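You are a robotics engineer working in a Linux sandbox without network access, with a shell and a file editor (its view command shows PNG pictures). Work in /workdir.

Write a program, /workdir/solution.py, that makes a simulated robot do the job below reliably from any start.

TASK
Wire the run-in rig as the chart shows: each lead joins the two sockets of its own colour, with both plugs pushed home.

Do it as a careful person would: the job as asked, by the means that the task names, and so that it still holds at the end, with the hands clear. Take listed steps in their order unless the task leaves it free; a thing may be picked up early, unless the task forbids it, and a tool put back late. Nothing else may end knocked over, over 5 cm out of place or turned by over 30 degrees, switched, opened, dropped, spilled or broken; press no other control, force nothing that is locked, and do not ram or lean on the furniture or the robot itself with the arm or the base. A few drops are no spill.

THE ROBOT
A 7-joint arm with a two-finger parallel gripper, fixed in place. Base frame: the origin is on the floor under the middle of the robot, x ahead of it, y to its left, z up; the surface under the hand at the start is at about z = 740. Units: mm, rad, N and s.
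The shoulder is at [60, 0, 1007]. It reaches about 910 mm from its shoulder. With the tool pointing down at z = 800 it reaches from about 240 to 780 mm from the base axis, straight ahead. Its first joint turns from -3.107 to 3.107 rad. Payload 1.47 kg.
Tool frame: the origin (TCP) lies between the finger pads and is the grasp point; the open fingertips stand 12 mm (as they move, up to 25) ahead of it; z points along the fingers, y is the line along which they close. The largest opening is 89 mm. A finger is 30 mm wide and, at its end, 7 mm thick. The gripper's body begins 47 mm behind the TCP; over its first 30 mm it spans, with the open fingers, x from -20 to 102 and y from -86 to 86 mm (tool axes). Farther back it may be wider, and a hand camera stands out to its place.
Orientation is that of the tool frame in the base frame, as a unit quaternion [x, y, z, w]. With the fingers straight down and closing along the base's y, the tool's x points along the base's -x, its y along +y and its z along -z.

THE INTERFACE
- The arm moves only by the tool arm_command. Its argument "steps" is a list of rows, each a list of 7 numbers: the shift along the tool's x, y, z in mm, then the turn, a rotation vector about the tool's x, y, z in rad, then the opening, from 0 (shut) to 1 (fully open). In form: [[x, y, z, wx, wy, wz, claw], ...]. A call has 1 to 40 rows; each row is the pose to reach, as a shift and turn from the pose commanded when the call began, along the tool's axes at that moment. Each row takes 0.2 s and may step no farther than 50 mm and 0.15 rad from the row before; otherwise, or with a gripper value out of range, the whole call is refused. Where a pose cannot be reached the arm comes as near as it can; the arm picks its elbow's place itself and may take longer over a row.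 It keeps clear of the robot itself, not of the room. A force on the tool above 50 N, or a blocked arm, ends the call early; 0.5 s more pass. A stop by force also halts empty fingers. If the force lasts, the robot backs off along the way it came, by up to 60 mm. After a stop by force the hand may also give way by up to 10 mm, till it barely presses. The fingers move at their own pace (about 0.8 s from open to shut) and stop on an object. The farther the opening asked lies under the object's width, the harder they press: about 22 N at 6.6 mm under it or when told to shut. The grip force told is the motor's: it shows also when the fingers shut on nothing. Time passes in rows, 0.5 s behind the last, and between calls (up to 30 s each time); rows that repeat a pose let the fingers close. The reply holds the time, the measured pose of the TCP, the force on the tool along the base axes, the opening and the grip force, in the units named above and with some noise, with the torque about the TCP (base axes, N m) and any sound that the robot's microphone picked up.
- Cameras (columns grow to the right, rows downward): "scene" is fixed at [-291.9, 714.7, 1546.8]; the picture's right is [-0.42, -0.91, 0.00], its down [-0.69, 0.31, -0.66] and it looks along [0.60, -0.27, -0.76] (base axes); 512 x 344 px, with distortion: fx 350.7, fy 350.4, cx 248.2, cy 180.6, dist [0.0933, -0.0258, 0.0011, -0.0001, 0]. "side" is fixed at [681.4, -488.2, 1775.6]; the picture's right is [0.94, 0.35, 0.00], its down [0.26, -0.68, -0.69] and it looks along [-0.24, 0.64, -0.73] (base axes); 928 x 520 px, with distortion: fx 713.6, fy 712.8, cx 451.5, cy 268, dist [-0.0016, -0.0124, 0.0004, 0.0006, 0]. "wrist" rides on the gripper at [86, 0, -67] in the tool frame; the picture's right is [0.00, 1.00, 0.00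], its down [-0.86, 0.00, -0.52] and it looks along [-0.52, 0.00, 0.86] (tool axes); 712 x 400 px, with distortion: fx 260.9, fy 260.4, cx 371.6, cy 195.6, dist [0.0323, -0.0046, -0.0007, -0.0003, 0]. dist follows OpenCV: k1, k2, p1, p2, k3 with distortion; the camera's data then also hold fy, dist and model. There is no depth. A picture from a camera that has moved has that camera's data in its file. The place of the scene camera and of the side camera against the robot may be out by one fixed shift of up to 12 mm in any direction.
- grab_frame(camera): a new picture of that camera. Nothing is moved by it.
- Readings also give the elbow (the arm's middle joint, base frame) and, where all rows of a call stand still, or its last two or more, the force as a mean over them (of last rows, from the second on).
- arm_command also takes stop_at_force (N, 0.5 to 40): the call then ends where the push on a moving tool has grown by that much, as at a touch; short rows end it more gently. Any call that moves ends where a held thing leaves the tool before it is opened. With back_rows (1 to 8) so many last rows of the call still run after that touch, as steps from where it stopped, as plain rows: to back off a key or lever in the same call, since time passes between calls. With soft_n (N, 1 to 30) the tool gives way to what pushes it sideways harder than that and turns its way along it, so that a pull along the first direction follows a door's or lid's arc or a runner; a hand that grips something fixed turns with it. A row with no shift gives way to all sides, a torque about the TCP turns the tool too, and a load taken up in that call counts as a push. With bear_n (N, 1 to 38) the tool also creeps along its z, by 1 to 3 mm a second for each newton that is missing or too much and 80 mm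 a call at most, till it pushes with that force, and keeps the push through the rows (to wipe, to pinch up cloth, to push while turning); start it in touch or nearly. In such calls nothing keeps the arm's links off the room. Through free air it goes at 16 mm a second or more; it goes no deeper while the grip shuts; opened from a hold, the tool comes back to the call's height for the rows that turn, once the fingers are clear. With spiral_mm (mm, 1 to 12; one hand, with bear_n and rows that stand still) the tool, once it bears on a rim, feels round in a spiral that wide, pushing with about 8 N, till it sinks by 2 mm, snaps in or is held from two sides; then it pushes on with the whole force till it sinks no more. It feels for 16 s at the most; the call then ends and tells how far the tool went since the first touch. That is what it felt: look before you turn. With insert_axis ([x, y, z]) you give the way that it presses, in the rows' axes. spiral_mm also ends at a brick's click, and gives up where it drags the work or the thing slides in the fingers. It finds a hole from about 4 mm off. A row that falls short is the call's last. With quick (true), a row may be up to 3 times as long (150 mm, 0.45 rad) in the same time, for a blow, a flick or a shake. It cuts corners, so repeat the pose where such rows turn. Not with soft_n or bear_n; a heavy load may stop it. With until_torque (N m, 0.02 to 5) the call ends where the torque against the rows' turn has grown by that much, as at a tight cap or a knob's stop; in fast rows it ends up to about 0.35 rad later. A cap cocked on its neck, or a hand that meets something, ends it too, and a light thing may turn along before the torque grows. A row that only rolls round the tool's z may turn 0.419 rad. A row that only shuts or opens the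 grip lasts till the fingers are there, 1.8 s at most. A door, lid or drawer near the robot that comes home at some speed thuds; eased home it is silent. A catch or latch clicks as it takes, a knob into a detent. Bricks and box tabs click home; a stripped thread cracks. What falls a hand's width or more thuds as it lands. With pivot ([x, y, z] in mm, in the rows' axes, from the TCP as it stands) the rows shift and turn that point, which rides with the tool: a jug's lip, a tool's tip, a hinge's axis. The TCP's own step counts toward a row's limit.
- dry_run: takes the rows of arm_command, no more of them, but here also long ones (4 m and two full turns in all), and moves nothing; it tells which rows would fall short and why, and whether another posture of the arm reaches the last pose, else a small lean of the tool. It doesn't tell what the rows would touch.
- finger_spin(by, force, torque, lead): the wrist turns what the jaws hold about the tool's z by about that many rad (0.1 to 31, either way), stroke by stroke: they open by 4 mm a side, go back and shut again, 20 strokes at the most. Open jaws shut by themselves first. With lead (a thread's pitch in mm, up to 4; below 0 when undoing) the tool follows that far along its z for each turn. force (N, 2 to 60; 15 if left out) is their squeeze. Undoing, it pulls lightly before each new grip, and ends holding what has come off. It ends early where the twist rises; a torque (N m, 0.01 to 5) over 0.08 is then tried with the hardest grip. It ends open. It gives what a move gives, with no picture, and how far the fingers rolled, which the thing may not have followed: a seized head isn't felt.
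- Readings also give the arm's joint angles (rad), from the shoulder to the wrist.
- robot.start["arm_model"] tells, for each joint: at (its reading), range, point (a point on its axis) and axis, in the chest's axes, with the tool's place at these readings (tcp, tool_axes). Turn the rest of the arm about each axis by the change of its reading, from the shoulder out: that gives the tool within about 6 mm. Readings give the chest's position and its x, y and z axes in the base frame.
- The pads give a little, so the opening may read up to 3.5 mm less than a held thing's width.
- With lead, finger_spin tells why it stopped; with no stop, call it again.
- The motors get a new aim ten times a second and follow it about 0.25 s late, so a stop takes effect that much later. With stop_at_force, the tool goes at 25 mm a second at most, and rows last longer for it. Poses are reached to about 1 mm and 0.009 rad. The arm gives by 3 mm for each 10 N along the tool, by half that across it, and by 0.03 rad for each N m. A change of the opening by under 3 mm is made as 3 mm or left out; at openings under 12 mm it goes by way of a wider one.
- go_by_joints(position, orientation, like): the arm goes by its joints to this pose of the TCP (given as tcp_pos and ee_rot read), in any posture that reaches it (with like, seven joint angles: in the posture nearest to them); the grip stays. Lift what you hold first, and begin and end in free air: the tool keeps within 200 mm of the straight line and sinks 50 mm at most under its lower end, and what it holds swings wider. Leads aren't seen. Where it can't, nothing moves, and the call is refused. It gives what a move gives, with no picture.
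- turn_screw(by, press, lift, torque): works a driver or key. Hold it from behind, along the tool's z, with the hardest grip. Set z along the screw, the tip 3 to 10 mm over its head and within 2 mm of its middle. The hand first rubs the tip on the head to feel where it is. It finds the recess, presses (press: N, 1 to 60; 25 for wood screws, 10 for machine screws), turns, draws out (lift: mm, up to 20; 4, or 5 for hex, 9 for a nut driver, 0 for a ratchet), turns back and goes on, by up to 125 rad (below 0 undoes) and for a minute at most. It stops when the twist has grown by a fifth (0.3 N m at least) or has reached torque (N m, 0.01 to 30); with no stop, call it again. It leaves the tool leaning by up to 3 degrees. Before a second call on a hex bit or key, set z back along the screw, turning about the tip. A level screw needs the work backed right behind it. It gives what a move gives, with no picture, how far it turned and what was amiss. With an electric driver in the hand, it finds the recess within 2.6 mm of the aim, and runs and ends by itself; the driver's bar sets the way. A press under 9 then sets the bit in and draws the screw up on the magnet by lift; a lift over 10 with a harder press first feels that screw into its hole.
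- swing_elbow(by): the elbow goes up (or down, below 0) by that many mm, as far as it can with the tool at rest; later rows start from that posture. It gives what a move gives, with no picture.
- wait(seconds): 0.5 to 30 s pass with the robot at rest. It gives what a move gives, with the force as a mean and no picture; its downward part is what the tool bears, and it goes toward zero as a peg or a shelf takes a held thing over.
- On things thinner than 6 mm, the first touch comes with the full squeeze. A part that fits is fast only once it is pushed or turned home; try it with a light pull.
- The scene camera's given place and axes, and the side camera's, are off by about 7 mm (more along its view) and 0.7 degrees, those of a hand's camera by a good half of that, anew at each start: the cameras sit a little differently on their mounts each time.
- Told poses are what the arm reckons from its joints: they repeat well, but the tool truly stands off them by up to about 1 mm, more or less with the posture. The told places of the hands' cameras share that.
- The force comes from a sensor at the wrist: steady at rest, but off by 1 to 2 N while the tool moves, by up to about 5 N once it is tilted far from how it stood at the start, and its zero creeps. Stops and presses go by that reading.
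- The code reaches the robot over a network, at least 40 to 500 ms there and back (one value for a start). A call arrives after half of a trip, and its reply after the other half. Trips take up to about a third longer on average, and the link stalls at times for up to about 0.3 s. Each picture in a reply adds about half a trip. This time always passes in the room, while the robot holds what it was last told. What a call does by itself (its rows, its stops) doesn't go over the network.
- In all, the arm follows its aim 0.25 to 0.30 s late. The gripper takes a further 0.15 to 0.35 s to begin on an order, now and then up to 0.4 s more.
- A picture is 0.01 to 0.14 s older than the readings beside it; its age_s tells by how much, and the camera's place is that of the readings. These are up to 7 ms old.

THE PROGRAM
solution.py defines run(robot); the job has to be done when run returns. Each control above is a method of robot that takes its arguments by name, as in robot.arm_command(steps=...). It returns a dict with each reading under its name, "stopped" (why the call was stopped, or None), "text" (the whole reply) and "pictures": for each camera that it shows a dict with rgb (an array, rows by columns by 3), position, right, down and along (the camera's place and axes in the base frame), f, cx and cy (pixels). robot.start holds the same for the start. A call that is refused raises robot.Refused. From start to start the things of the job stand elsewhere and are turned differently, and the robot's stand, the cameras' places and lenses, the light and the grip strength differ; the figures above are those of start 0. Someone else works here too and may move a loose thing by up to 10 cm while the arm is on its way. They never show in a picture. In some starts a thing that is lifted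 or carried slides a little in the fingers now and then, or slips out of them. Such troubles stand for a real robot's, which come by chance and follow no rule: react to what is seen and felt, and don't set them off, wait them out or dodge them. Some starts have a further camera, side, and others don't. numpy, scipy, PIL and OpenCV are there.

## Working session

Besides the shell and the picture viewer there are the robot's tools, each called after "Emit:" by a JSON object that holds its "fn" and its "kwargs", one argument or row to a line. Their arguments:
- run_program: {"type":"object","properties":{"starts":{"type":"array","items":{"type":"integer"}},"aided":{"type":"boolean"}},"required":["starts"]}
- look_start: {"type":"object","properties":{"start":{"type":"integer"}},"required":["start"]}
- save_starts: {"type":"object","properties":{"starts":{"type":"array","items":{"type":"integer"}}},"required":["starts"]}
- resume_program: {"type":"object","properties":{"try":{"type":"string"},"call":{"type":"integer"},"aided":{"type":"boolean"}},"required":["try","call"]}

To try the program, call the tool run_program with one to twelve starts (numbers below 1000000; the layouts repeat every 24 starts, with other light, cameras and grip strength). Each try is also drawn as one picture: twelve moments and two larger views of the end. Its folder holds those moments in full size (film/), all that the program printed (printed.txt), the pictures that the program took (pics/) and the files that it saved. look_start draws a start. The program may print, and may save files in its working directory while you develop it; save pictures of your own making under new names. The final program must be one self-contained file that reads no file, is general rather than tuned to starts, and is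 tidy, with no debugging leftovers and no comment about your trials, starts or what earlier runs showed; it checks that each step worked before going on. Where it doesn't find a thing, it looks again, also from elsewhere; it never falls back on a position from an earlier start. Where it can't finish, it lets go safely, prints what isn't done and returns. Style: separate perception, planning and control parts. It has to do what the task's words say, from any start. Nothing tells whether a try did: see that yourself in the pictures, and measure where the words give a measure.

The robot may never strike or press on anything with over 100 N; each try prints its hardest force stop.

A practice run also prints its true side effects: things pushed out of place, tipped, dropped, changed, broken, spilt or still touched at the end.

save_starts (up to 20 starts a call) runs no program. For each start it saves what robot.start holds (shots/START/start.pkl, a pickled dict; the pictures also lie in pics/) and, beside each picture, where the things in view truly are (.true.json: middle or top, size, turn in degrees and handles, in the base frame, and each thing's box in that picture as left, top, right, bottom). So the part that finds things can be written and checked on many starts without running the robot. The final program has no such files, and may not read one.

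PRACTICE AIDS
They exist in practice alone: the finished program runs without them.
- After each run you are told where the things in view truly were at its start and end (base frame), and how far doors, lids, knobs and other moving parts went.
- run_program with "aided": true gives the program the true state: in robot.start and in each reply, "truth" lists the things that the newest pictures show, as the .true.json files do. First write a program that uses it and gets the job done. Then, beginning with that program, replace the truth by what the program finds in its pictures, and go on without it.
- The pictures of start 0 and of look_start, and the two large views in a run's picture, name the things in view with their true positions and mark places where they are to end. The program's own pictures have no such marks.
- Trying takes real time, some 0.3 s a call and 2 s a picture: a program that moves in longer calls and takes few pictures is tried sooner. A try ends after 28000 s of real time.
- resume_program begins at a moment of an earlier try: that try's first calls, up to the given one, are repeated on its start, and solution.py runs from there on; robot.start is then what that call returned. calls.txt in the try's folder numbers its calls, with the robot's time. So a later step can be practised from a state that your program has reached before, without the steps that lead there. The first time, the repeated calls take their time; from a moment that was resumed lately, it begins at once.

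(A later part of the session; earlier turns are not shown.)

```bash
cd /workdir && cat parts/p3_do.py
```

```text
# ======================================================================== control

HOME_TOLERANCE = 1.3     # a plug that shows farther out than this is pushed again
SAG = 0.5                # of the tip of a held plug


class Setback(Exception):
    """A step did not work; the job goes on from a fresh look."""


class Arm:
    """Moves the hand and keeps its readings."""

    def __init__(self, robot):
        self.robot = robot
        self.kinematics = Kinematics(robot.start)
        self.snaps = 0
        self.note(robot.start)
        self.aim, self.claw = self.pose, min(self.opening / MAX_OPENING, 1.0)

    def note(self, reply):
        self.pose = Pose(reply["tcp_pos"], Rotation.from_quat(reply["ee_rot"]).as_matrix())
        self.joints = np.array(reply["joint angles"], float)
        self.opening, self.force = reply["opening"], np.array(reply["contact_force"], float)
        self.snaps += "snap" in str(reply.get("heard"))

    def move(self, *waypoints, opening=None, rest=1, stride=45.0, guard=None, pushing=False):
        """Goes straight from waypoint to waypoint; False if it was stopped or fell short.

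        guard is the growth of force that stops it; with pushing it need not arrive, and keeps up the push.
        """
        if opening is not None:
            self.claw = opening / MAX_OPENING
        path, last = [], self.aim
        for waypoint in waypoints:
            step = last.step_to(waypoint)
            count = int(np.ceil(max(np.linalg.norm(step[:3]) / stride, np.linalg.norm(step[3:]) / 0.13, 1)))
            path += [last.nudged(step * min(k / count, 1)) for k in range(1, count + rest + 1)]
            last = waypoint
        options = {} if guard is None else {"stop_at_force": guard}
        for first in range(0, len(path), 20):
            part = path[first:first + 20]
            reply = self.robot.arm_command(steps=[self.aim.step_to(pose).tolist() + [self.claw] for pose in part], **options)
            self.note(reply)
            self.aim = part[-1]
            if reply["stopped"] or not (pushing or self.aim.near(self.pose, 4, 0.05)):
                self.aim = Pose(self.pose.p, self.aim.R) if self.aim.near(self.pose, np.inf, 0.015) else self.pose
                return False
            if not pushing:
                self.aim = Pose((self.aim.p + self.pose.p) / 2, self.aim.R)
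        return True

    def set_fingers(self, opening):
        self.move(self.aim, opening=opening, rest=3, pushing=True)

    def relax(self):
        """Ends a push by aiming at where the hand is."""
        self.move(Pose(self.pose.p, self.aim.R), pushing=True)

    def feel_for_hole(self, direction):
        """Bears lightly in a direction and feels round in a spiral until the tip sinks."""
        self.note(self.robot.arm_command(steps=[[0.0] * 6 + [self.claw]] * 6, bear_n=10, spiral_mm=5,
                                         insert_axis=(self.aim.R.T @ direction).tolist()))
        self.aim = self.pose

    def go_by_joints(self, pose, posture):
        try:
            reply = self.robot.go_by_joints(position=pose.p.tolist(), like=posture.tolist(),
                                            orientation=Rotation.from_matrix(pose.R).as_quat().tolist())
        except self.robot.Refused:
            return False
        self.note(reply)
        arrived = self.pose.near(pose, 4, 0.05)
        self.aim = pose if arrived else self.pose
        return arrived

    def picture(self):
        return self.robot.grab_frame(camera="wrist")["pictures"]["wrist"]


class Wiring:
    """The job, step by step, each step checked before the next."""

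    MOST_MOVES, MOST_DRAWS, MOST_RESEATS = 60, 8, 8

    def __init__(self, robot):
        self.arm, self.bench = Arm(robot), Bench()
        self.kinematics = self.arm.kinematics
        self.planner = Planner(self.kinematics, self.bench)
        self.first_view = self.bench.view_of(robot.start["pictures"]["wrist"], self.arm.pose, self.arm.opening)
        self.searched, self.reseated, self.home = {}, [], set()

    # ---------------------------------------------------------------- getting about and looking

    def look(self):
        return self.bench.view_of(self.arm.picture(), self.arm.pose, self.arm.opening)

    def slacken(self):
        """Gives way to a cord that pulls the hand sideways."""
        arm = self.arm
        pull = arm.force * [1, 1, 0]
        if np.linalg.norm(pull) > 3:
            target = arm.aim.shifted(30 * unit(pull))
            if self.planner.clears_rig(target, arm.opening, 6):
                arm.move(target, guard=7)

    def rise(self, height):
        """Draws the hand straight up to a height over the bench, easing off a cord that hangs on it."""
        arm, z = self.arm, self.bench.rig.bench_z + height
        for guard in (8, 10, 13, 17, 21, 25):
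            if arm.aim.p[2] > z - 8 or arm.move(arm.aim.at_height(z), guard=guard, rest=0):
                return True
            self.slacken()
            if arm.opening < 38:
                arm.set_fingers(arm.opening + 5)
        return arm.aim.p[2] > z - 30

    def travel(self, pose, opening, posture=None):
        """Takes the empty hand up, across and down to a pose, turning the wrist right round if it must."""
        arm, planner = self.arm, self.planner
        posture = self.kinematics.best_posture(pose, arm.joints) if posture is None else posture
        if posture is None or not planner.clears_rig(pose, opening):
            return False
        connected = self.kinematics.connected(arm.joints, posture)
        if connected and arm.aim.near(pose, 30, 0.4) and arm.move(pose, opening=opening, guard=8):
            return True
        if not self.rise(TRAVEL_HEIGHT):
            return False
        over = pose.at_height(max(pose.p[2], self.bench.rig.bench_z + TRAVEL_HEIGHT))
        if connected and arm.move(over, pose, opening=opening):
            return True
        return (self.rise(TRAVEL_HEIGHT) and arm.move(planner.in_lane(arm.aim, TRAVEL_HEIGHT), opening=opening)
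                and arm.go_by_joints(planner.in_lane(pose, TRAVEL_HEIGHT), posture) and arm.move(over, pose))

    def look_from(self, place, angles):
        """A view from a place in the rig's frame; None if the hand cannot get there."""
        pose = self.planner.station(place, angles, self.arm.joints)
        return self.look() if pose is not None and self.travel(pose, MAX_OPENING) else None

    def find_rig(self):
        """Looks for the sockets from where the hand is, then from higher places all round."""
        arm, view = self.arm, self.first_view
        azimuth = heading_of(arm.pose.p - self.kinematics.shoulder)
        height = max(arm.pose.p[2], NOMINAL_BENCH_Z + 330)
        for swing in (0, 0.5, -0.5, 1.0, -1.0, 1.6, -1.6, None):
            self.bench.rig = find_rig(view)
            if self.bench.rig is not None or swing is None:
                break
            place = self.kinematics.shoulder + 400 * level(azimuth + swing)
            arm.move(arm.aim.at_height(height), tool_pose(place, azimuth + swing - 0.3).at_height(height), opening=MAX_OPENING)
            view = self.look()
        return self.bench.rig is not None

    def survey(self):
        """Calibrates the camera on the sockets from several places, and notes the plugs seen from there."""
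        bench, views, good_views, error = self.bench, [], 0, np.inf
        for station in CALIBRATION_STATIONS + SPARE_STATIONS:
            if station in SPARE_STATIONS and good_views >= 4 and error < 0.4:
                break
            view = self.look_from(*station)
            if view is None:
                continue
            if not views:
                bench.rig = find_rig(view) or bench.rig
                bench.colour = bench_colour_in(view, bench.rig)
                view.segment(bench.colour)
            views.append(view)
            bench.rig, bench.mount, counts, error = calibrate(views, bench.rig, bench.mount, 12)
            good_views = sum(count >= 3 for count in counts)
        for view in views:
            view.set_mount(bench.mount)
            bench.update(view)
        return good_views >= 2 and error < 1

    def search(self, colour):
        """Looks for plugs of a colour from the likeliest place not yet tried; False if none is left."""
        rig = self.bench.rig
        likely = np.array([-200, 1.2 * np.mean([SOCKETS[k][1] for k in rig.sockets_of(colour)]), 200])
        for station in sorted(SEARCH_STATIONS, key=lambda station: np.linalg.norm(station[0] - likely)):
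            if station not in self.searched:
                view = self.searched[station] = self.look_from(*station)
                if view is not None:
                    self.bench.update(view)
                    return True
        return False

    # ---------------------------------------------------------------- handling a plug

    def hover(self, pick):
        if not self.travel(pick.tool.shifted(HOVER_HEIGHT * UP), pick.grip.opening, pick.posture):
            self.planner.failed_grips.append(pick.grip.spot)
            raise Setback("could not get over a plug")

    def approach(self, plug, socket):
        """Hovers over a plug until a look from there confirms the pick; returns the plug as seen then, and the pick."""
        planner = self.planner
        pick = planner.plan_pick(planner.grips_for(plug), socket, self.arm.joints)
        for loyalty in (0.5, 2, 6, 12):
            if pick is None:
                break
            self.hover(pick)
            view, expected = self.look(), plug
            seen = self.bench.update(view, [plug.colour])
            plug = min(seen, key=lambda other: np.linalg.norm(other.pose.p - expected.pose.p), default=None)
            if plug is None or np.linalg.norm(plug.pose.p - expected.pose.p) > 60:
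                if pick.grip.part == "cord" and shows_cord(view, expected.colour, pick.grip.spot):
                    return expected, pick
                self.bench.forget(expected)
                self.bench.phantoms.append(expected.pose.p)
                raise Setback(f"a {expected.colour} plug is not where it was seen")
            pick = planner.plan_pick(planner.grips_for(plug), socket, self.arm.joints, loyalty)
            if pick is not None and pick.ready:
                return plug, pick
        planner.failed_grips += [grip.spot for grip in planner.grips_for(plug)]
        raise Setback(f"no way to grip a {plug.colour} plug")

    def grasp(self, colour, pick):
        """Closes the fingers on a plug or its cord; returns the plug's pose in the tool frame.

        A plug that lies rolled onto an edge is wider and higher; one held by its cord is taken to trail straight.
        """
        arm, grip = self.arm, pick.grip
        self.bench.disturb(colour)
        self.searched = {}
        arm.move(pick.tool.shifted(HOVER_HEIGHT * UP), pick.tool.shifted(50 * UP), opening=grip.opening, rest=0)
        arm.move(pick.tool, guard=5, stride=8)
        if arm.pose.p[2] - pick.tool.p[2] + grip.gap < 7.5:
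            arm.set_fingers(0)
            if grip.widths[0] < arm.opening < grip.widths[1]:
                heading = grip.spot.heading + np.pi * grip.backwards
                centre = np.r_[grip.centre[:2], grip.spot.p[2] + max(BODY_HALF, arm.opening / 2)]
                if grip.part == "cord":
                    centre = grip.spot.p + np.linalg.norm(centre - grip.spot.p) * level(heading) + BODY_HALF * UP
                return Pose(arm.pose.to_local(centre) * [1, 0, 1], pick.tool.R.T @ turn(heading * UP))
        self.planner.failed_grips.append(grip.spot)
        self.let_go(grip.opening)
        self.bench.update(self.look())
        raise Setback(f"missed a {colour} plug")

    def let_go(self, opening=GRIP_OPENING - 2):
        """Opens the fingers and draws them straight up."""
        self.arm.set_fingers(opening)
        self.rise(CARRY_HEIGHT + 15)

    def carry(self, *waypoints):
        """Moves what is held, gently enough to notice a cord that catches."""
        width = self.arm.opening
        arrived = self.arm.move(*waypoints, guard=7, rest=0)
        if self.arm.opening < 0.6 * width:
            self.let_go()
            self.bench.update(self.look())
            raise Setback("a plug slipped out of the fingers")
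        return arrived

    def lift(self, held):
        """Draws the held plug clear of the face and of seated plugs, and up to the lane."""
        arm, rig = self.arm, self.bench.rig
        tip = rig.frame.to_local((arm.pose * held).to_base([PIN_TIP, 0, 0]))
        raised = arm.aim.shifted(16 * UP - 4 * rig.inward)
        drawn = raised.shifted(-np.clip(tip[0] + 46, 0, 50) * rig.inward)
        return self.carry(raised, drawn, drawn.at_height(rig.bench_z + CARRY_HEIGHT), self.planner.in_lane(drawn, CARRY_HEIGHT))

    def lay_down(self):
        """Lowers the hand until it or what it holds touches the bench, lets go and looks at the place."""
        arm = self.arm
        self.slacken()
        lowest = arm.aim.to_base(hand_points(round(arm.opening)))[:, 2].min()
        arm.move(arm.aim.shifted((self.bench.rig.bench_z + 2 - lowest) * UP), guard=4, rest=0)
        self.let_go()
        self.bench.update(self.look())

    def set_down(self, colour, held, dragged=False):
        """Takes the held plug to a free spot, low over the bench if it is dragged by its cord, and lays it there."""
        arm, rig = self.arm, self.bench.rig
        height = arm.aim.p[2] + DRAG_LIFT if dragged else rig.bench_z + CARRY_HEIGHT
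        target = self.planner.plan_set_down(colour, arm.pose, held, arm.joints, dragged)
        if target is None:
            target = self.planner.in_lane(arm.aim.shifted(-50 * rig.inward), 0)
        self.carry(arm.aim.shifted(-4 * rig.inward).at_height(height), target.at_height(height))
        self.lay_down()

    def draw_out(self, colour):
        """Finds in space a lead whose plug does not lie open on the bench, and draws its end to a free spot."""
        leads = carve([view for view in self.searched.values() if view is not None], self.bench.rig)
        self.searched = {}
        grips = self.planner.grips_in_space(colour, leads)
        pick = self.planner.plan_pick(grips, self.bench.open_sockets(colour)[0], self.arm.joints)
        if pick is None:
            raise Setback(f"no way to take the {colour} lead")
        self.hover(pick)
        held = self.grasp(colour, pick)
        self.planner.failed_grips.append(pick.grip.spot)
        self.set_down(colour, held, dragged=True)

    # ---------------------------------------------------------------- plugging in

    def slid_along_sight(self, held, advance):
        """The held pose whose tip is so much farther ahead and yet shows at the same place in the picture."""
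        sight = held.to_base([PIN_TIP, 0, 0]) - self.first_view.tool.to_local(self.first_view.camera.p)
        return held.shifted(advance * sight / (sight @ held.R[:, 0]))

    def tool_for(self, held, hole, depth):
        """The hand's pose that holds a plug square to the face, with its tip this deep in the hole."""
        rig = self.bench.rig
        return Pose(hole + (depth - PIN_TIP) * rig.inward, rig.frame.R) * held.inverse()

    def depth_of(self, held, hole):
        return float(((self.arm.pose * held).to_base([PIN_TIP, 0, 0]) - hole) @ self.bench.rig.inward)

    def push_home(self, held, hole):
        """Pushes a plug whose pin is in the hole, harder if need be; True if it was heard to snap in."""
        snaps = self.arm.snaps
        for overtravel in (6.5, 11):
            self.arm.move(self.tool_for(held, hole, PIN_LENGTH + overtravel), stride=3, rest=2, guard=30, pushing=True)
            self.arm.relax()
            if self.arm.snaps > snaps:
                return True
        return False

    def enter(self, held, hole, feel):
        """Puts the pin a little way into the hole, with feel by a spiral; returns how deep it got."""
        self.carry(self.tool_for(held, hole, -3 if feel else -5))
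        if feel:
            self.arm.feel_for_hole(self.bench.rig.inward)
        else:
            self.arm.move(self.tool_for(held, hole, 6), stride=1.5, rest=2, pushing=True)
        return self.depth_of(held, hole)

    def insert(self, socket, held):
        """Brings the held plug to its socket and pushes it home; False if the pin did not get into the hole."""
        arm, rig = self.arm, self.bench.rig
        before = self.tool_for(held, rig.holes[socket], -STAND_OFF)
        if not self.carry(before.at_height(rig.bench_z + CARRY_HEIGHT), before):
            return False
        view = self.look()
        held, hole = refine_hold(view, SOCKETS[socket][0], held), find_hole(view, rig.holes[socket], rig)
        hole = (rig.holes[socket] if hole is None else hole) + SAG * UP
        if held is None or not self.planner.clears_rig(self.tool_for(held, hole, PIN_LENGTH - 6), arm.opening):
            return False
        for feel in (False, True, True):
            depth = self.enter(held, hole, feel)
            if depth > 3:
                felt = (arm.pose * held).to_base([PIN_TIP - depth, 0, 0])
                snapped = self.push_home(held, felt if feel else hole)
                depth = self.depth_of(held, hole)
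                if snapped or depth > 10:
                    return True
            held = self.slid_along_sight(held, np.clip(np.clip(depth, -1, 1.5) - depth, -6, 6))
            arm.move(self.tool_for(held, hole, -3), pushing=True)
        self.carry(self.tool_for(held, hole, -STAND_OFF))
        return False

    def look_at_sockets(self, left):
        return self.look_from((-35, left, CARRY_HEIGHT + 25), (0, 0, 0))

    def gap_at(self, socket, view):
        """How far a socket's plug stands out, or None; unless the view shows it home, also judged from either side."""
        rig = self.bench.rig
        gaps = [view and seat_gap(view, rig, socket)]
        if gaps[0] is None or gaps[0] > HOME_TOLERANCE:
            views = [self.look_at_sockets(SOCKETS[socket][1] + side) for side in (30, -30)]
            gaps += [seat_gap(view, rig, socket) for view in views if view is not None]
        gaps = [gap for gap in gaps if gap is not None]
        return float(np.median(gaps)) if gaps else None

    def grasp_in_socket(self, socket, gap):
        """Takes hold of a plug that stands out of its socket; returns its pose in the tool frame, or None."""
        arm, rig = self.arm, self.bench.rig
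        plug = rig.seat(socket).shifted(-gap * rig.inward)
        tool = tool_pose(plug.p - (USUAL_SETBACK + 1) * rig.inward + 20 * UP, rig.heading)
        if self.travel(tool.shifted(45 * UP), GRIP_OPENING - 2) and arm.move(tool, guard=5):
            arm.set_fingers(0)
            return arm.pose.inverse() * plug
        return None

    def give_up(self, socket, held):
        """Takes a plug that would not go in away from its socket and lays it down, to begin afresh."""
        self.planner.failed_sockets.append(socket)
        self.carry(self.planner.in_lane(self.arm.aim, CARRY_HEIGHT))
        self.set_down(SOCKETS[socket][0], held)

    def check_seat(self, socket, view):
        """Notes whether a socket's plug is home. One that stands out is pushed again, and pulled out if that fails."""
        hole, seated = self.bench.rig.holes[socket], self.bench.seated
        self.home.discard(socket)
        gap = self.gap_at(socket, view)
        while gap is not None and gap > HOME_TOLERANCE and self.reseated.count(socket) < self.MOST_RESEATS:
            self.reseated.append(socket)
            held = self.grasp_in_socket(socket, gap)
            if held is not None and self.reseated.count(socket) % 3 == 0:
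                seated.discard(socket)
                self.arm.move(self.tool_for(held, hole, -STAND_OFF), stride=4, guard=25)
                return self.give_up(socket, held)
            if held is not None:
                self.push_home(held, hole)
            self.let_go()
            gap = self.gap_at(socket, self.look())
        if gap is None:
            seated.discard(socket)
        elif gap <= HOME_TOLERANCE:
            self.home.add(socket)

    def wire(self, plug, socket):
        """Takes one plug to its socket, or else to a spot from which that is easier."""
        plug, pick = self.approach(plug, socket)
        held = self.grasp(plug.colour, pick)
        self.bench.forget(plug)
        if pick.grip.part == "cord":
            self.planner.failed_grips.append(pick.grip.spot)
            return self.set_down(plug.colour, held, dragged=True)
        if not self.lift(held):
            self.planner.failed_grips.append(pick.grip.spot)
            return self.lay_down()
        if not pick.direct:
            return self.set_down(plug.colour, held)
        if not self.insert(socket, held):
            return self.give_up(socket, held)
        self.let_go()
        view = self.look()
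        self.bench.seated.add(socket)
        self.bench.update(view)
        self.check_seat(socket, view)

    def inspect(self):
        """Looks at every seated plug once more, from the front; True if none has come out."""
        count = len(self.bench.seated)
        for group in ((7, 8, 9), (4, 5, 6), (2, 3), (0, 1)):
            view = self.look_at_sockets(np.mean([SOCKETS[socket][1] for socket in group]))
            for socket in self.bench.seated.intersection(group):
                self.check_seat(socket, view)
        return len(self.bench.seated) == count

    def choose(self):
        """The next plug and its socket, looking round for plugs as needed; None if no plug can be taken."""
        bench = self.bench
        while len(self.searched) < 2 and bench.unseen_colours():
            self.search(bench.unseen_colours()[0])
        move = self.planner.next_move(self.arm.pose.p)
        while move is None and bench.open_colours() and self.search(bench.open_colours()[0]):
            move = self.planner.next_move(self.arm.pose.p)
        return move

    def work(self):
        """Wires plug after plug until all are seen to be seated, or nothing more helps."""
        bench, draws = self.bench, 0
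        for _ in range(self.MOST_MOVES):
            try:
                move, colours = self.choose(), bench.open_colours()
                if move is not None:
                    self.wire(*move)
                elif colours and draws < self.MOST_DRAWS:
                    draws += 1
                    self.draw_out(colours[draws % len(colours)])
                elif self.inspect():
                    break
            except (Setback, self.arm.robot.Refused, ValueError, cv2.error) as setback:
                print("Trying again:", setback)
                if self.arm.claw == 0:
                    self.lay_down()

    def do(self):
        """Does the job; returns what is left undone."""
        bench = self.bench
        if not (self.find_rig() and self.survey()):
            return ["the rig's sockets were not found, so no lead is plugged in"]
        self.work()
        if self.rise(TRAVEL_HEIGHT):
            self.arm.move(self.planner.in_lane(self.arm.aim, TRAVEL_HEIGHT))
        return [f"{colour} socket {k + 1} of 10 has " + ("no plug" if k not in bench.seated else "a plug that is not home")
                for k, (colour, _) in enumerate(SOCKETS) if k not in self.home]


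def run(robot):
    undone = Wiring(robot).do()
    print("Not done: " + "; ".join(undone) if undone else "All ten plugs are home.")
```

```bash
cd /workdir && cat parts/p2_plan.py
```

```text
# ======================================================================== planning

GRIP_OPENING = 26.0
USUAL_SETBACK = 8.0      # of the TCP behind the middle of a plug
HOVER_HEIGHT = 70.0      # of the hand over a grip, where it looks at the plug
CARRY_HEIGHT = 100.0     # of the TCP over the bench
TRAVEL_HEIGHT = 215.0    # of the TCP over the bench, where no loop of cord reaches the fingers
LANE = -95.0             # the hand travels at least this far in front of the face
DRAG_LIFT = 18.0         # of a cord by which a plug is drawn along
STAND_OFF = 24.0         # of the pin from the face, where plug and hole are both in sight
LEANS = np.radians([0, 6, 12, 22])
HOPELESS = 20.0          # the cost from which a grip is not tried

# Places to look from, in the rig's frame: TCP, then heading, lean and roll in degrees.
CALIBRATION_STATIONS = (((-155, 20, 310), (0, 0, 0)), ((-110, 220, 160), (0, 0, -20)), ((-95, 120, 120), (-30, 0, 0)),
                        ((-85, 0, 160), (0, 20, 0)), ((-50, -46, 85), (0, 0, 0)), ((-120, -200, 160), (-10, 0, 15)))
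SPARE_STATIONS = tuple(((-75, y, 140), (y / 30, 0, 0)) for y in range(-260, 261, 130))
SEARCH_STATIONS = tuple(((x, y, z), (y / 30, lean, 0))
                        for x, z, lean in ((-140, 190, 0), (-20, 160, -22)) for y in range(-390, 391, 130))


class Kinematics:
    """Joint angles for poses of the tool, from the told model of the arm."""

    def __init__(self, start):
        model = start["arm_model"]
        chest = Pose(start["chest position"], np.transpose(start["chest axes"]))
        self.rest = np.array(model["at"], float)
        self.points = chest.to_base(model["point"])
        self.axes = np.array([unit(chest.R @ axis) for axis in model["axis"]])
        self.tool = chest * Pose(model["tcp"], np.transpose(model["tool_axes"]))
        self.shoulder = self.points[0]
        self.low, self.high = np.transpose(model["range"]) + np.array([[0.06], [-0.06]])
        self.low[2:5], self.high[2], self.high[4] = (-1.3, 0.75, -1.1), 1.3, 1.1

    def forward(self, joints):
        pose = Pose(np.zeros(3), np.eye(3))
        for point, axis, angle in zip(self.points, self.axes, joints - self.rest):
            rotation = turn(axis * angle)
            pose = pose * Pose(point - rotation @ point, rotation)
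        return pose * self.tool

    def distance(self, place):
        return float(np.linalg.norm((place - self.shoulder)[:2]))

    def postures(self, pose):
        """The joint angles that reach a pose with the elbow up: two sets near the stop of the wrist's roll."""
        def errors(joints):
            return np.r_[self.forward(joints).step_to(pose) * [1, 1, 1, 300, 300, 300], joints[2], joints[4]]

        azimuth = heading_of(pose.p - self.shoulder)
        roll = wrap(azimuth - pose.heading)
        postures = []
        for last in {roll, roll - 2 * np.pi * np.sign(roll)} if abs(roll) > 2.3 else {roll}:
            guess = np.clip([azimuth, 0.4, 0, 1.8, 0, 1.0, last], self.low + 0.01, self.high - 0.01)
            fit = least_squares(errors, guess, bounds=(self.low, self.high), max_nfev=30, ftol=1e-3)
            if np.linalg.norm(fit.fun[:6]) < 0.5:
                postures.append(fit.x)
        return postures

    @staticmethod
    def connected(first, second):
        """Whether the hand gets from one posture to the other by the shorter turn."""
        return abs((second - first) @ [1, 0, 1, 0, 0, 0, -1]) < 2.6

    def effort(self, posture, present):
        return 0.5 * posture[2] ** 2 + (0 if self.connected(present, posture) else 0.5)

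    def best_posture(self, pose, present, direct=False):
        """The easiest posture for a pose, or None; with direct, only one that needs no full turn of the wrist."""
        postures = [posture for posture in self.postures(pose) if not direct or self.connected(present, posture)]
        return min(postures, key=lambda posture: self.effort(posture, present), default=None)


@functools.lru_cache(maxsize=None)
def hand_points(opening):
    return np.concatenate([grid(*(np.linspace(low, high, 3) for low, high in box)) for box in hand_boxes(opening)])


def hand_clearance(tool, opening, spheres):
    """The least distance of the hand from spheres, given as rows of centre and radius."""
    if not len(spheres):
        return np.inf
    local = tool.to_local(spheres[:, :3])
    return min(np.min(box_distance(local, box) - spheres[:, 3]) for box in hand_boxes(opening))


def plug_spheres(poses):
    along = np.array([[x, 0, 0] for x in (-28, -21, -13, -3, 7, 16, 22, 28)], float)
    radii = [3.3, 4.7, 7, 7, 7, 2, 2, 2]
    return np.array([np.c_[pose.to_base(along), radii] for pose in poses]).reshape(-1, 4)


def cord_spheres(rig, socket):
    """Where the cord of a seated plug is likely to hang, up to the middle of the lead's loop."""
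    span = SOCKETS[sum(rig.sockets_of(SOCKETS[socket][0])) - socket][1] - SOCKETS[socket][1]
    radius, lengths = abs(span) / 2, np.arange(8, CORD_LENGTH / 2 + 8, 11)
    straight = np.minimum(lengths, (CORD_LENGTH - np.pi * radius) / 2)
    angles = (lengths - straight) / radius
    points = np.c_[BOOT_END - straight - radius * np.sin(angles), span / 2 * (1 - np.cos(angles)),
                   -40 * ramp(lengths, 0, 130) ** 1.5]
    return np.c_[rig.seat(socket).to_base(points), 3 + lengths / 12]


class Grip:
    """A way to take hold of a lead whose plug has its middle at centre.

    spot: where the fingers close, at the level that the lead lies on, heading as the hand does;
    part: "body" if the plug can go in as it is held, else "end" or "cord";
    gap: of the fingertips over the spot; widths: the least and most that the shut fingers may read;
    crowding: the share of the cost that comes from other leads.
    """

    def __init__(self, centre, spot, part="body", backwards=False, opening=GRIP_OPENING):
        self.centre, self.part, self.backwards, self.opening = centre, part, backwards, opening
        self.spot = spot.nudged([0, 0, 0, 0, 0, np.pi * backwards])
        self.gap, self.widths = (0.8, (0.6, 10.5)) if part == "cord" else (1.5, (10.8, 19.0))
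        self.cost, self.crowding, self.least_lean = 0.0, 0.0, 0.0

    def leans(self):
        """The leans of the hand at which the fingertips still reach well down the sides of the body."""
        setback = np.linalg.norm((self.centre - self.spot.p)[:2]) * (self.part != "cord")
        return LEANS[self.gap + (setback + 5) * np.sin(LEANS) < 9.5]

    def tool(self, lean=0.0):
        """The pose of the hand that has its fingertips on the spot."""
        tool = tool_pose(np.zeros(3), self.spot.heading, lean)
        tips = self.spot.p + (self.gap + 15 * np.sin(lean)) * UP
        return tool.shifted(tips - finger_reach(self.opening) * tool.R[:, 2])


class Pick:
    """A grip with the hand's pose and posture for it.

    direct: the plug can go straight to its socket; ready: the hand already hovers over the grip.
    """

    def __init__(self, grip, tool, posture, direct, ready, cost):
        self.grip, self.tool, self.posture, self.direct, self.ready, self.cost = grip, tool, posture, direct, ready, cost


class Planner:
    """Chooses what to do next, and how, from what is known of the bench."""

    def __init__(self, kinematics, bench):
        self.kinematics, self.bench = kinematics, bench
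        self.failed_grips, self.failed_sockets = [], []

    def station(self, place, angles, joints):
        """A pose to look from, given in the rig's frame and turned a little if the arm gets there more easily so."""
        rig, kinematics, options = self.bench.rig, self.kinematics, []
        heading, lean, roll = np.radians(angles)
        for swing in (0, -0.2, 0.2, -0.45, 0.45):
            pose = tool_pose(rig.frame.to_base(place), rig.heading + heading + swing, lean, roll)
            options += [(abs(swing) + kinematics.effort(posture, joints), pose) for posture in kinematics.postures(pose)]
        return min(options, key=lambda option: option[0])[1] if options else None

    def in_lane(self, pose, height):
        """The pose drawn back to the lane in front of the rig, at a height over the bench."""
        rig = self.bench.rig
        ahead = max(rig.frame.to_local(pose.p)[0] - LANE, 0)
        return pose.shifted(-ahead * rig.inward).at_height(rig.bench_z + height)

    def clears_rig(self, tool, opening, margin=2.0):
        return self.bench.rig.clearance(tool.to_base(hand_points(round(opening)))).min() > margin

    def blocking(self, tool, opening, sockets):
        """The cost of having the hand here while these sockets are taken: by a plug, its stiff cord end or its loop."""
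        rig, cost = self.bench.rig, 0.0
        for socket in sockets:
            if np.linalg.norm(rig.holes[socket] - tool.p) < 260:
                cord = cord_spheres(rig, socket)
                cost += (20 * ramp(hand_clearance(tool, opening, plug_spheres([rig.seat(socket)])), 3, 1)
                         + 5 * ramp(hand_clearance(tool, opening, cord[:3]), 2, -3)
                         + 1.5 * ramp(hand_clearance(tool, opening, cord[3:]), 3, -8))
        return cost

    def usual_grip(self, plug_pose):
        spot = Pose.lying(plug_pose.p, plug_pose.heading).at_height(self.bench.rig.bench_z)
        return Grip(plug_pose.p, spot.nudged([-USUAL_SETBACK, 0, 0, 0, 0, 0]))

    def weigh_cords(self, plug, grip):
        """Notes the cost of the cords that lie or hang where the fingers go; a shallow grip stays above those beside."""
        length, sides = np.arange(-16, 17, 2), np.outer([-1, 1], np.arange(9, grip.opening / 2 + 9, 2)).ravel()
        others, seated = set(COLOURS) - {plug.colour}, self.bench.seated_colours()
        beside = plug.cords_at(grip.spot.to_base(grid(length, sides, [CORD_RADIUS])), set(COLOURS))
        across = plug.cords_at(grip.spot.to_base(grid(length, (-4, 0, 4), [4 if grip.part == "cord" else 15])), others)
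        hanging = plug.cords_at(grip.spot.to_base(grid(length, np.r_[sides, -4, 0, 4], (18, 34))), others & seated)
        shallow = max(beside, hanging) > 0.5 and grip.part != "cord"
        if shallow:
            grip.gap = 5.3
        if max(beside, across, hanging) > 0.5:
            grip.widths = (grip.widths[0], min(grip.widths[1], 16.0))
        grip.crowding += (1.0 if shallow else 4 * beside) + 6 * across + 1.5 * hanging

    def rated(self, grips, obstacles):
        """Those grips that keep clear of the rig, the cheapest first once obstacles and past failures are counted."""
        clear = []
        for grip in grips:
            grip.least_lean = next((lean for lean in grip.leans() if self.clears_rig(grip.tool(lean), grip.opening)), None)
            if grip.least_lean is not None:
                tool = grip.tool(grip.least_lean)
                grip.crowding += (10 * ramp(hand_clearance(tool, grip.opening, obstacles), 1.5, -1)
                                  + self.blocking(tool, grip.opening, self.bench.seated)
                                  + 3 * sum(grip.spot.near(other, 9, 0.3) for other in self.failed_grips))
                grip.cost += 0.4 * (grip.opening < GRIP_OPENING) + 5 * grip.least_lean + grip.crowding
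                clear.append(grip)
        return sorted(clear, key=lambda grip: grip.cost)

    def grips_for(self, plug):
        """The ways to take a plug that lies on the bench, by its body or by the cord behind it."""
        floor = Pose.lying(plug.pose.p, plug.pose.heading).at_height(self.bench.rig.bench_z)
        spots = [(floor.nudged([-setback, 0, 0, 0, 0, 0]), cost, part) for setback, cost, part in
                 ((USUAL_SETBACK, 0, "body"), (15, 0.9, "body"), (22, 2.5, "body"), (-5, 5, "end"))]
        spots += [(pose.at_height(floor.p[2]), 6 + 0.4 * k, "cord") for k, pose in enumerate(plug.cord[1:10:2])]
        under_loop = any(np.linalg.norm(plug.pose.p - place) < 10 for place in self.bench.under_loops)
        grips = []
        for (spot, cost, part), backwards, opening in itertools.product(spots, (False, True), (GRIP_OPENING, 21.0)):
            grip = Grip(plug.pose.p, spot, "end" if backwards and part == "body" else part, backwards, opening)
            grip.cost = max(cost, 3) + 3 if backwards else cost
            grip.crowding = 9.0 * (under_loop and part != "cord")
            self.weigh_cords(plug, grip)
            grips.append(grip)
        return self.rated(grips, plug_spheres([other.pose for other in self.bench.loose if other is not plug]))

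    def grips_in_space(self, colour, leads):
        """The ways to take a lead near its loose end, wherever that hangs, given the points of all leads."""
        bench, own = self.bench, leads[colour]
        anchors = [bench.rig.seat(k).p for k in bench.rig.sockets_of(colour) if k in bench.seated]
        for anchor in anchors:
            own = own[np.linalg.norm(own - anchor, axis=1) > 45]
        if not len(own):
            return []
        others = np.concatenate([points for name, points in leads.items() if name != colour])
        end, pieces = loose_end(own)
        grips = []
        for (piece, clearness), backwards in itertools.product(pieces, (False, True)):
            spot = piece.at_height(max(piece.p[2] - 11, bench.rig.bench_z))
            grip = Grip(end, spot, "cord", backwards, 30.0)
            inside = box_distance(spot.to_local(others), ((-16, 16), (-22, 22), (0, 100))) < 0
            grip.widths, grip.crowding = (0.6, 19.0), 6 * ramp(np.sum(inside), 0, 25)
            grip.cost = (min(np.linalg.norm(piece.p - end) / 25, 8) + 8 * ramp(clearness, 0.5, 0.2) + backwards
                         + sum(6 * ramp(np.linalg.norm(piece.p - anchor), 130, 60) for anchor in anchors))
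            grips.append(grip)
        return self.rated(grips, [])

    def pairing_cost(self, plug, socket):
        """The cost of a lead's first plug going to this socket: a crossed cord, or the other plug dragged along."""
        rig, hole, cost = self.bench.rig, self.bench.rig.holes[socket], 0.0
        for twin in (other.pose.p for other in self.bench.loose_of(plug.colour) if other is not plug):
            rest = rig.holes[sum(rig.sockets_of(plug.colour)) - socket]
            side = (plug.pose.p - twin) @ rig.left
            cost += (3 * (side * (hole - rest) @ rig.left < 0) + 1 * (side * (hole - twin) @ rig.left < 0)
                     + max(np.linalg.norm(twin - hole) - CORD_LENGTH, 0) / 100)
        return cost

    def urgency_cost(self, plug, grips, hand):
        """Why a plug should wait: it is crowded, under another lead, doubtful or far.

        One that is awkward anyhow needs the room now.
        """
        awkward = min(grip.cost - grip.crowding for grip in grips)
        covered = any((upper, plug.colour) in self.bench.crossings for upper in self.bench.open_colours())
        return (grips[0].cost - 1.3 * awkward + 4 * covered + 3 * (1 - plug.trust)
                + np.linalg.norm(plug.pose.p - hand) / 700
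                + max(self.kinematics.distance(plug.pose.p) - 715, 0) / 30
                + 2.5 * (len(self.bench.open_sockets(plug.colour)) - 1))

    def next_move(self, hand):
        """The plug and socket that begin the order in which the plugs are least in each other's way, or None."""
        bench = self.bench
        plugs, now, blocked = [], [], []
        for plug in bench.loose:
            grips = self.grips_for(plug)
            if grips and grips[0].cost < HOPELESS:
                plugs.append(plug)
                now.append(self.urgency_cost(plug, grips, hand))
                tool = self.usual_grip(plug.pose).tool()
                blocked.append([min(self.blocking(tool, GRIP_OPENING, [k]), 8) for k in range(len(SOCKETS))])
        pairing = {(n, k): self.pairing_cost(plug, k) for n, plug in enumerate(plugs) for k in bench.open_sockets(plug.colour)}

        def options(left, taken):
            for (n, k), pair in pairing.items():
                if n in left and k not in taken:
                    first = all(SOCKETS[other][0] != plugs[n].colour for other in taken)
                    yield pair * first + sum(blocked[n][other] for other in taken) + rest(left - {n}, taken | {k}), n, k

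        @functools.lru_cache(maxsize=None)
        def rest(left, taken):
            return min((cost for cost, _, _ in options(left, taken)), default=0.0)

        moves = [(cost + now[n] + 2 * self.failed_sockets.count(k), n, k)
                 for cost, n, k in options(frozenset(range(len(plugs))), frozenset())]
        return (plugs[min(moves)[1]], min(moves)[2]) if moves else None

    def plan_pick(self, grips, socket, joints, loyalty=0.0):
        """The best of these grips on a plug that is bound for a socket, as a pick; None if none will do.

        loyalty is the cost of a pick over which the hand does not yet hover.
        """
        rig, kinematics, best = self.bench.rig, self.kinematics, None
        below = kinematics.forward(joints).shifted(-HOVER_HEIGHT * UP)

        @functools.lru_cache(maxsize=None)
        def at_socket(lean):
            return kinematics.postures(tool_pose(rig.seat(socket).p + 20 * UP, rig.heading, lean))

        for grip in grips:
            if grip.cost >= (HOPELESS if best is None else min(best.cost, HOPELESS)):
                break
            for lean in (lean for lean in grip.leans() if lean >= grip.least_lean):
                tool = grip.tool(lean)
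                postures = kinematics.postures(tool) if self.clears_rig(tool, grip.opening) else []
                for posture in postures:
                    onward = [other for other in at_socket(lean) if kinematics.connected(posture, other)]
                    direct = bool(onward) and grip.part == "body"
                    ready = kinematics.connected(joints, posture) and below.near(tool, 25, 0.3)
                    cost = grip.cost + 5 * (lean - grip.least_lean) + kinematics.effort(posture, joints) + loyalty * (not ready)
                    cost += kinematics.effort(onward[0], posture) if direct else 3.5 * (grip.part == "body")
                    if best is None or cost < best.cost:
                        best = Pick(grip, tool, posture, direct, ready, cost)
                if postures:
                    break
        return best

    def plan_set_down(self, colour, tool, held, joints, dragged):
        """The hand's pose that lays a plug on a free spot, from where it is easily picked up again.

        held is the plug's pose in the tool frame; a dragged plug trails behind the hand on its cord.
        """
        bench, rig = self.bench, self.bench.rig
        here = (tool * held).p
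        anchors = [rig.seat(k).p for k in rig.sockets_of(colour) if k in bench.seated]
        targets = []
        for x, y, heading in grid(np.arange(-200, -79, 20), np.arange(-400, 401, 20), np.radians([0, -30, 30, -65, 65])):
            spot = Pose.lying(rig.frame.to_base([x, y, BODY_HALF]), rig.heading + heading)
            target, distance = spot * held.inverse(), np.linalg.norm((spot.p - here)[:2])
            if distance < 260 and rig.frame.to_local(target.p)[0] > -235:
                cost = (abs(heading) + distance / 120 + max(x + 100, 0) / 20
                        + sum(max(np.linalg.norm(spot.p - anchor) - 200, 0) / 10 for anchor in anchors)
                        + max(self.kinematics.distance(spot.p) - 660, 0) / 20
                        + 3 * sum(np.linalg.norm(spot.p - other.p) < 30 for other in self.failed_grips)
                        + 4 * dragged * abs(wrap(heading_of(tool.p - target.p) - spot.heading)))
                targets.append((cost, spot, target))
        area = grid(np.arange(-36, 37, 3), np.arange(-24, 25, 3), [0])
        neighbours = plug_spheres([other.pose for other in bench.loose])
        targets = [(cost + 50 * bench.clutter(spot.to_base(area), colour).mean()
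                    + self.blocking(self.usual_grip(spot).tool(), GRIP_OPENING, bench.seated)
                    + self.blocking(target, GRIP_OPENING, bench.seated) + 5 * (hand_clearance(target, 40, neighbours) < 3), target)
                   for cost, spot, target in sorted(targets, key=lambda entry: entry[0])[:250]]
        for _, target in sorted(targets, key=lambda entry: entry[0])[:60]:
            if self.clears_rig(target, GRIP_OPENING) and self.kinematics.best_posture(target, joints, True) is not None:
                return target
        return None
```

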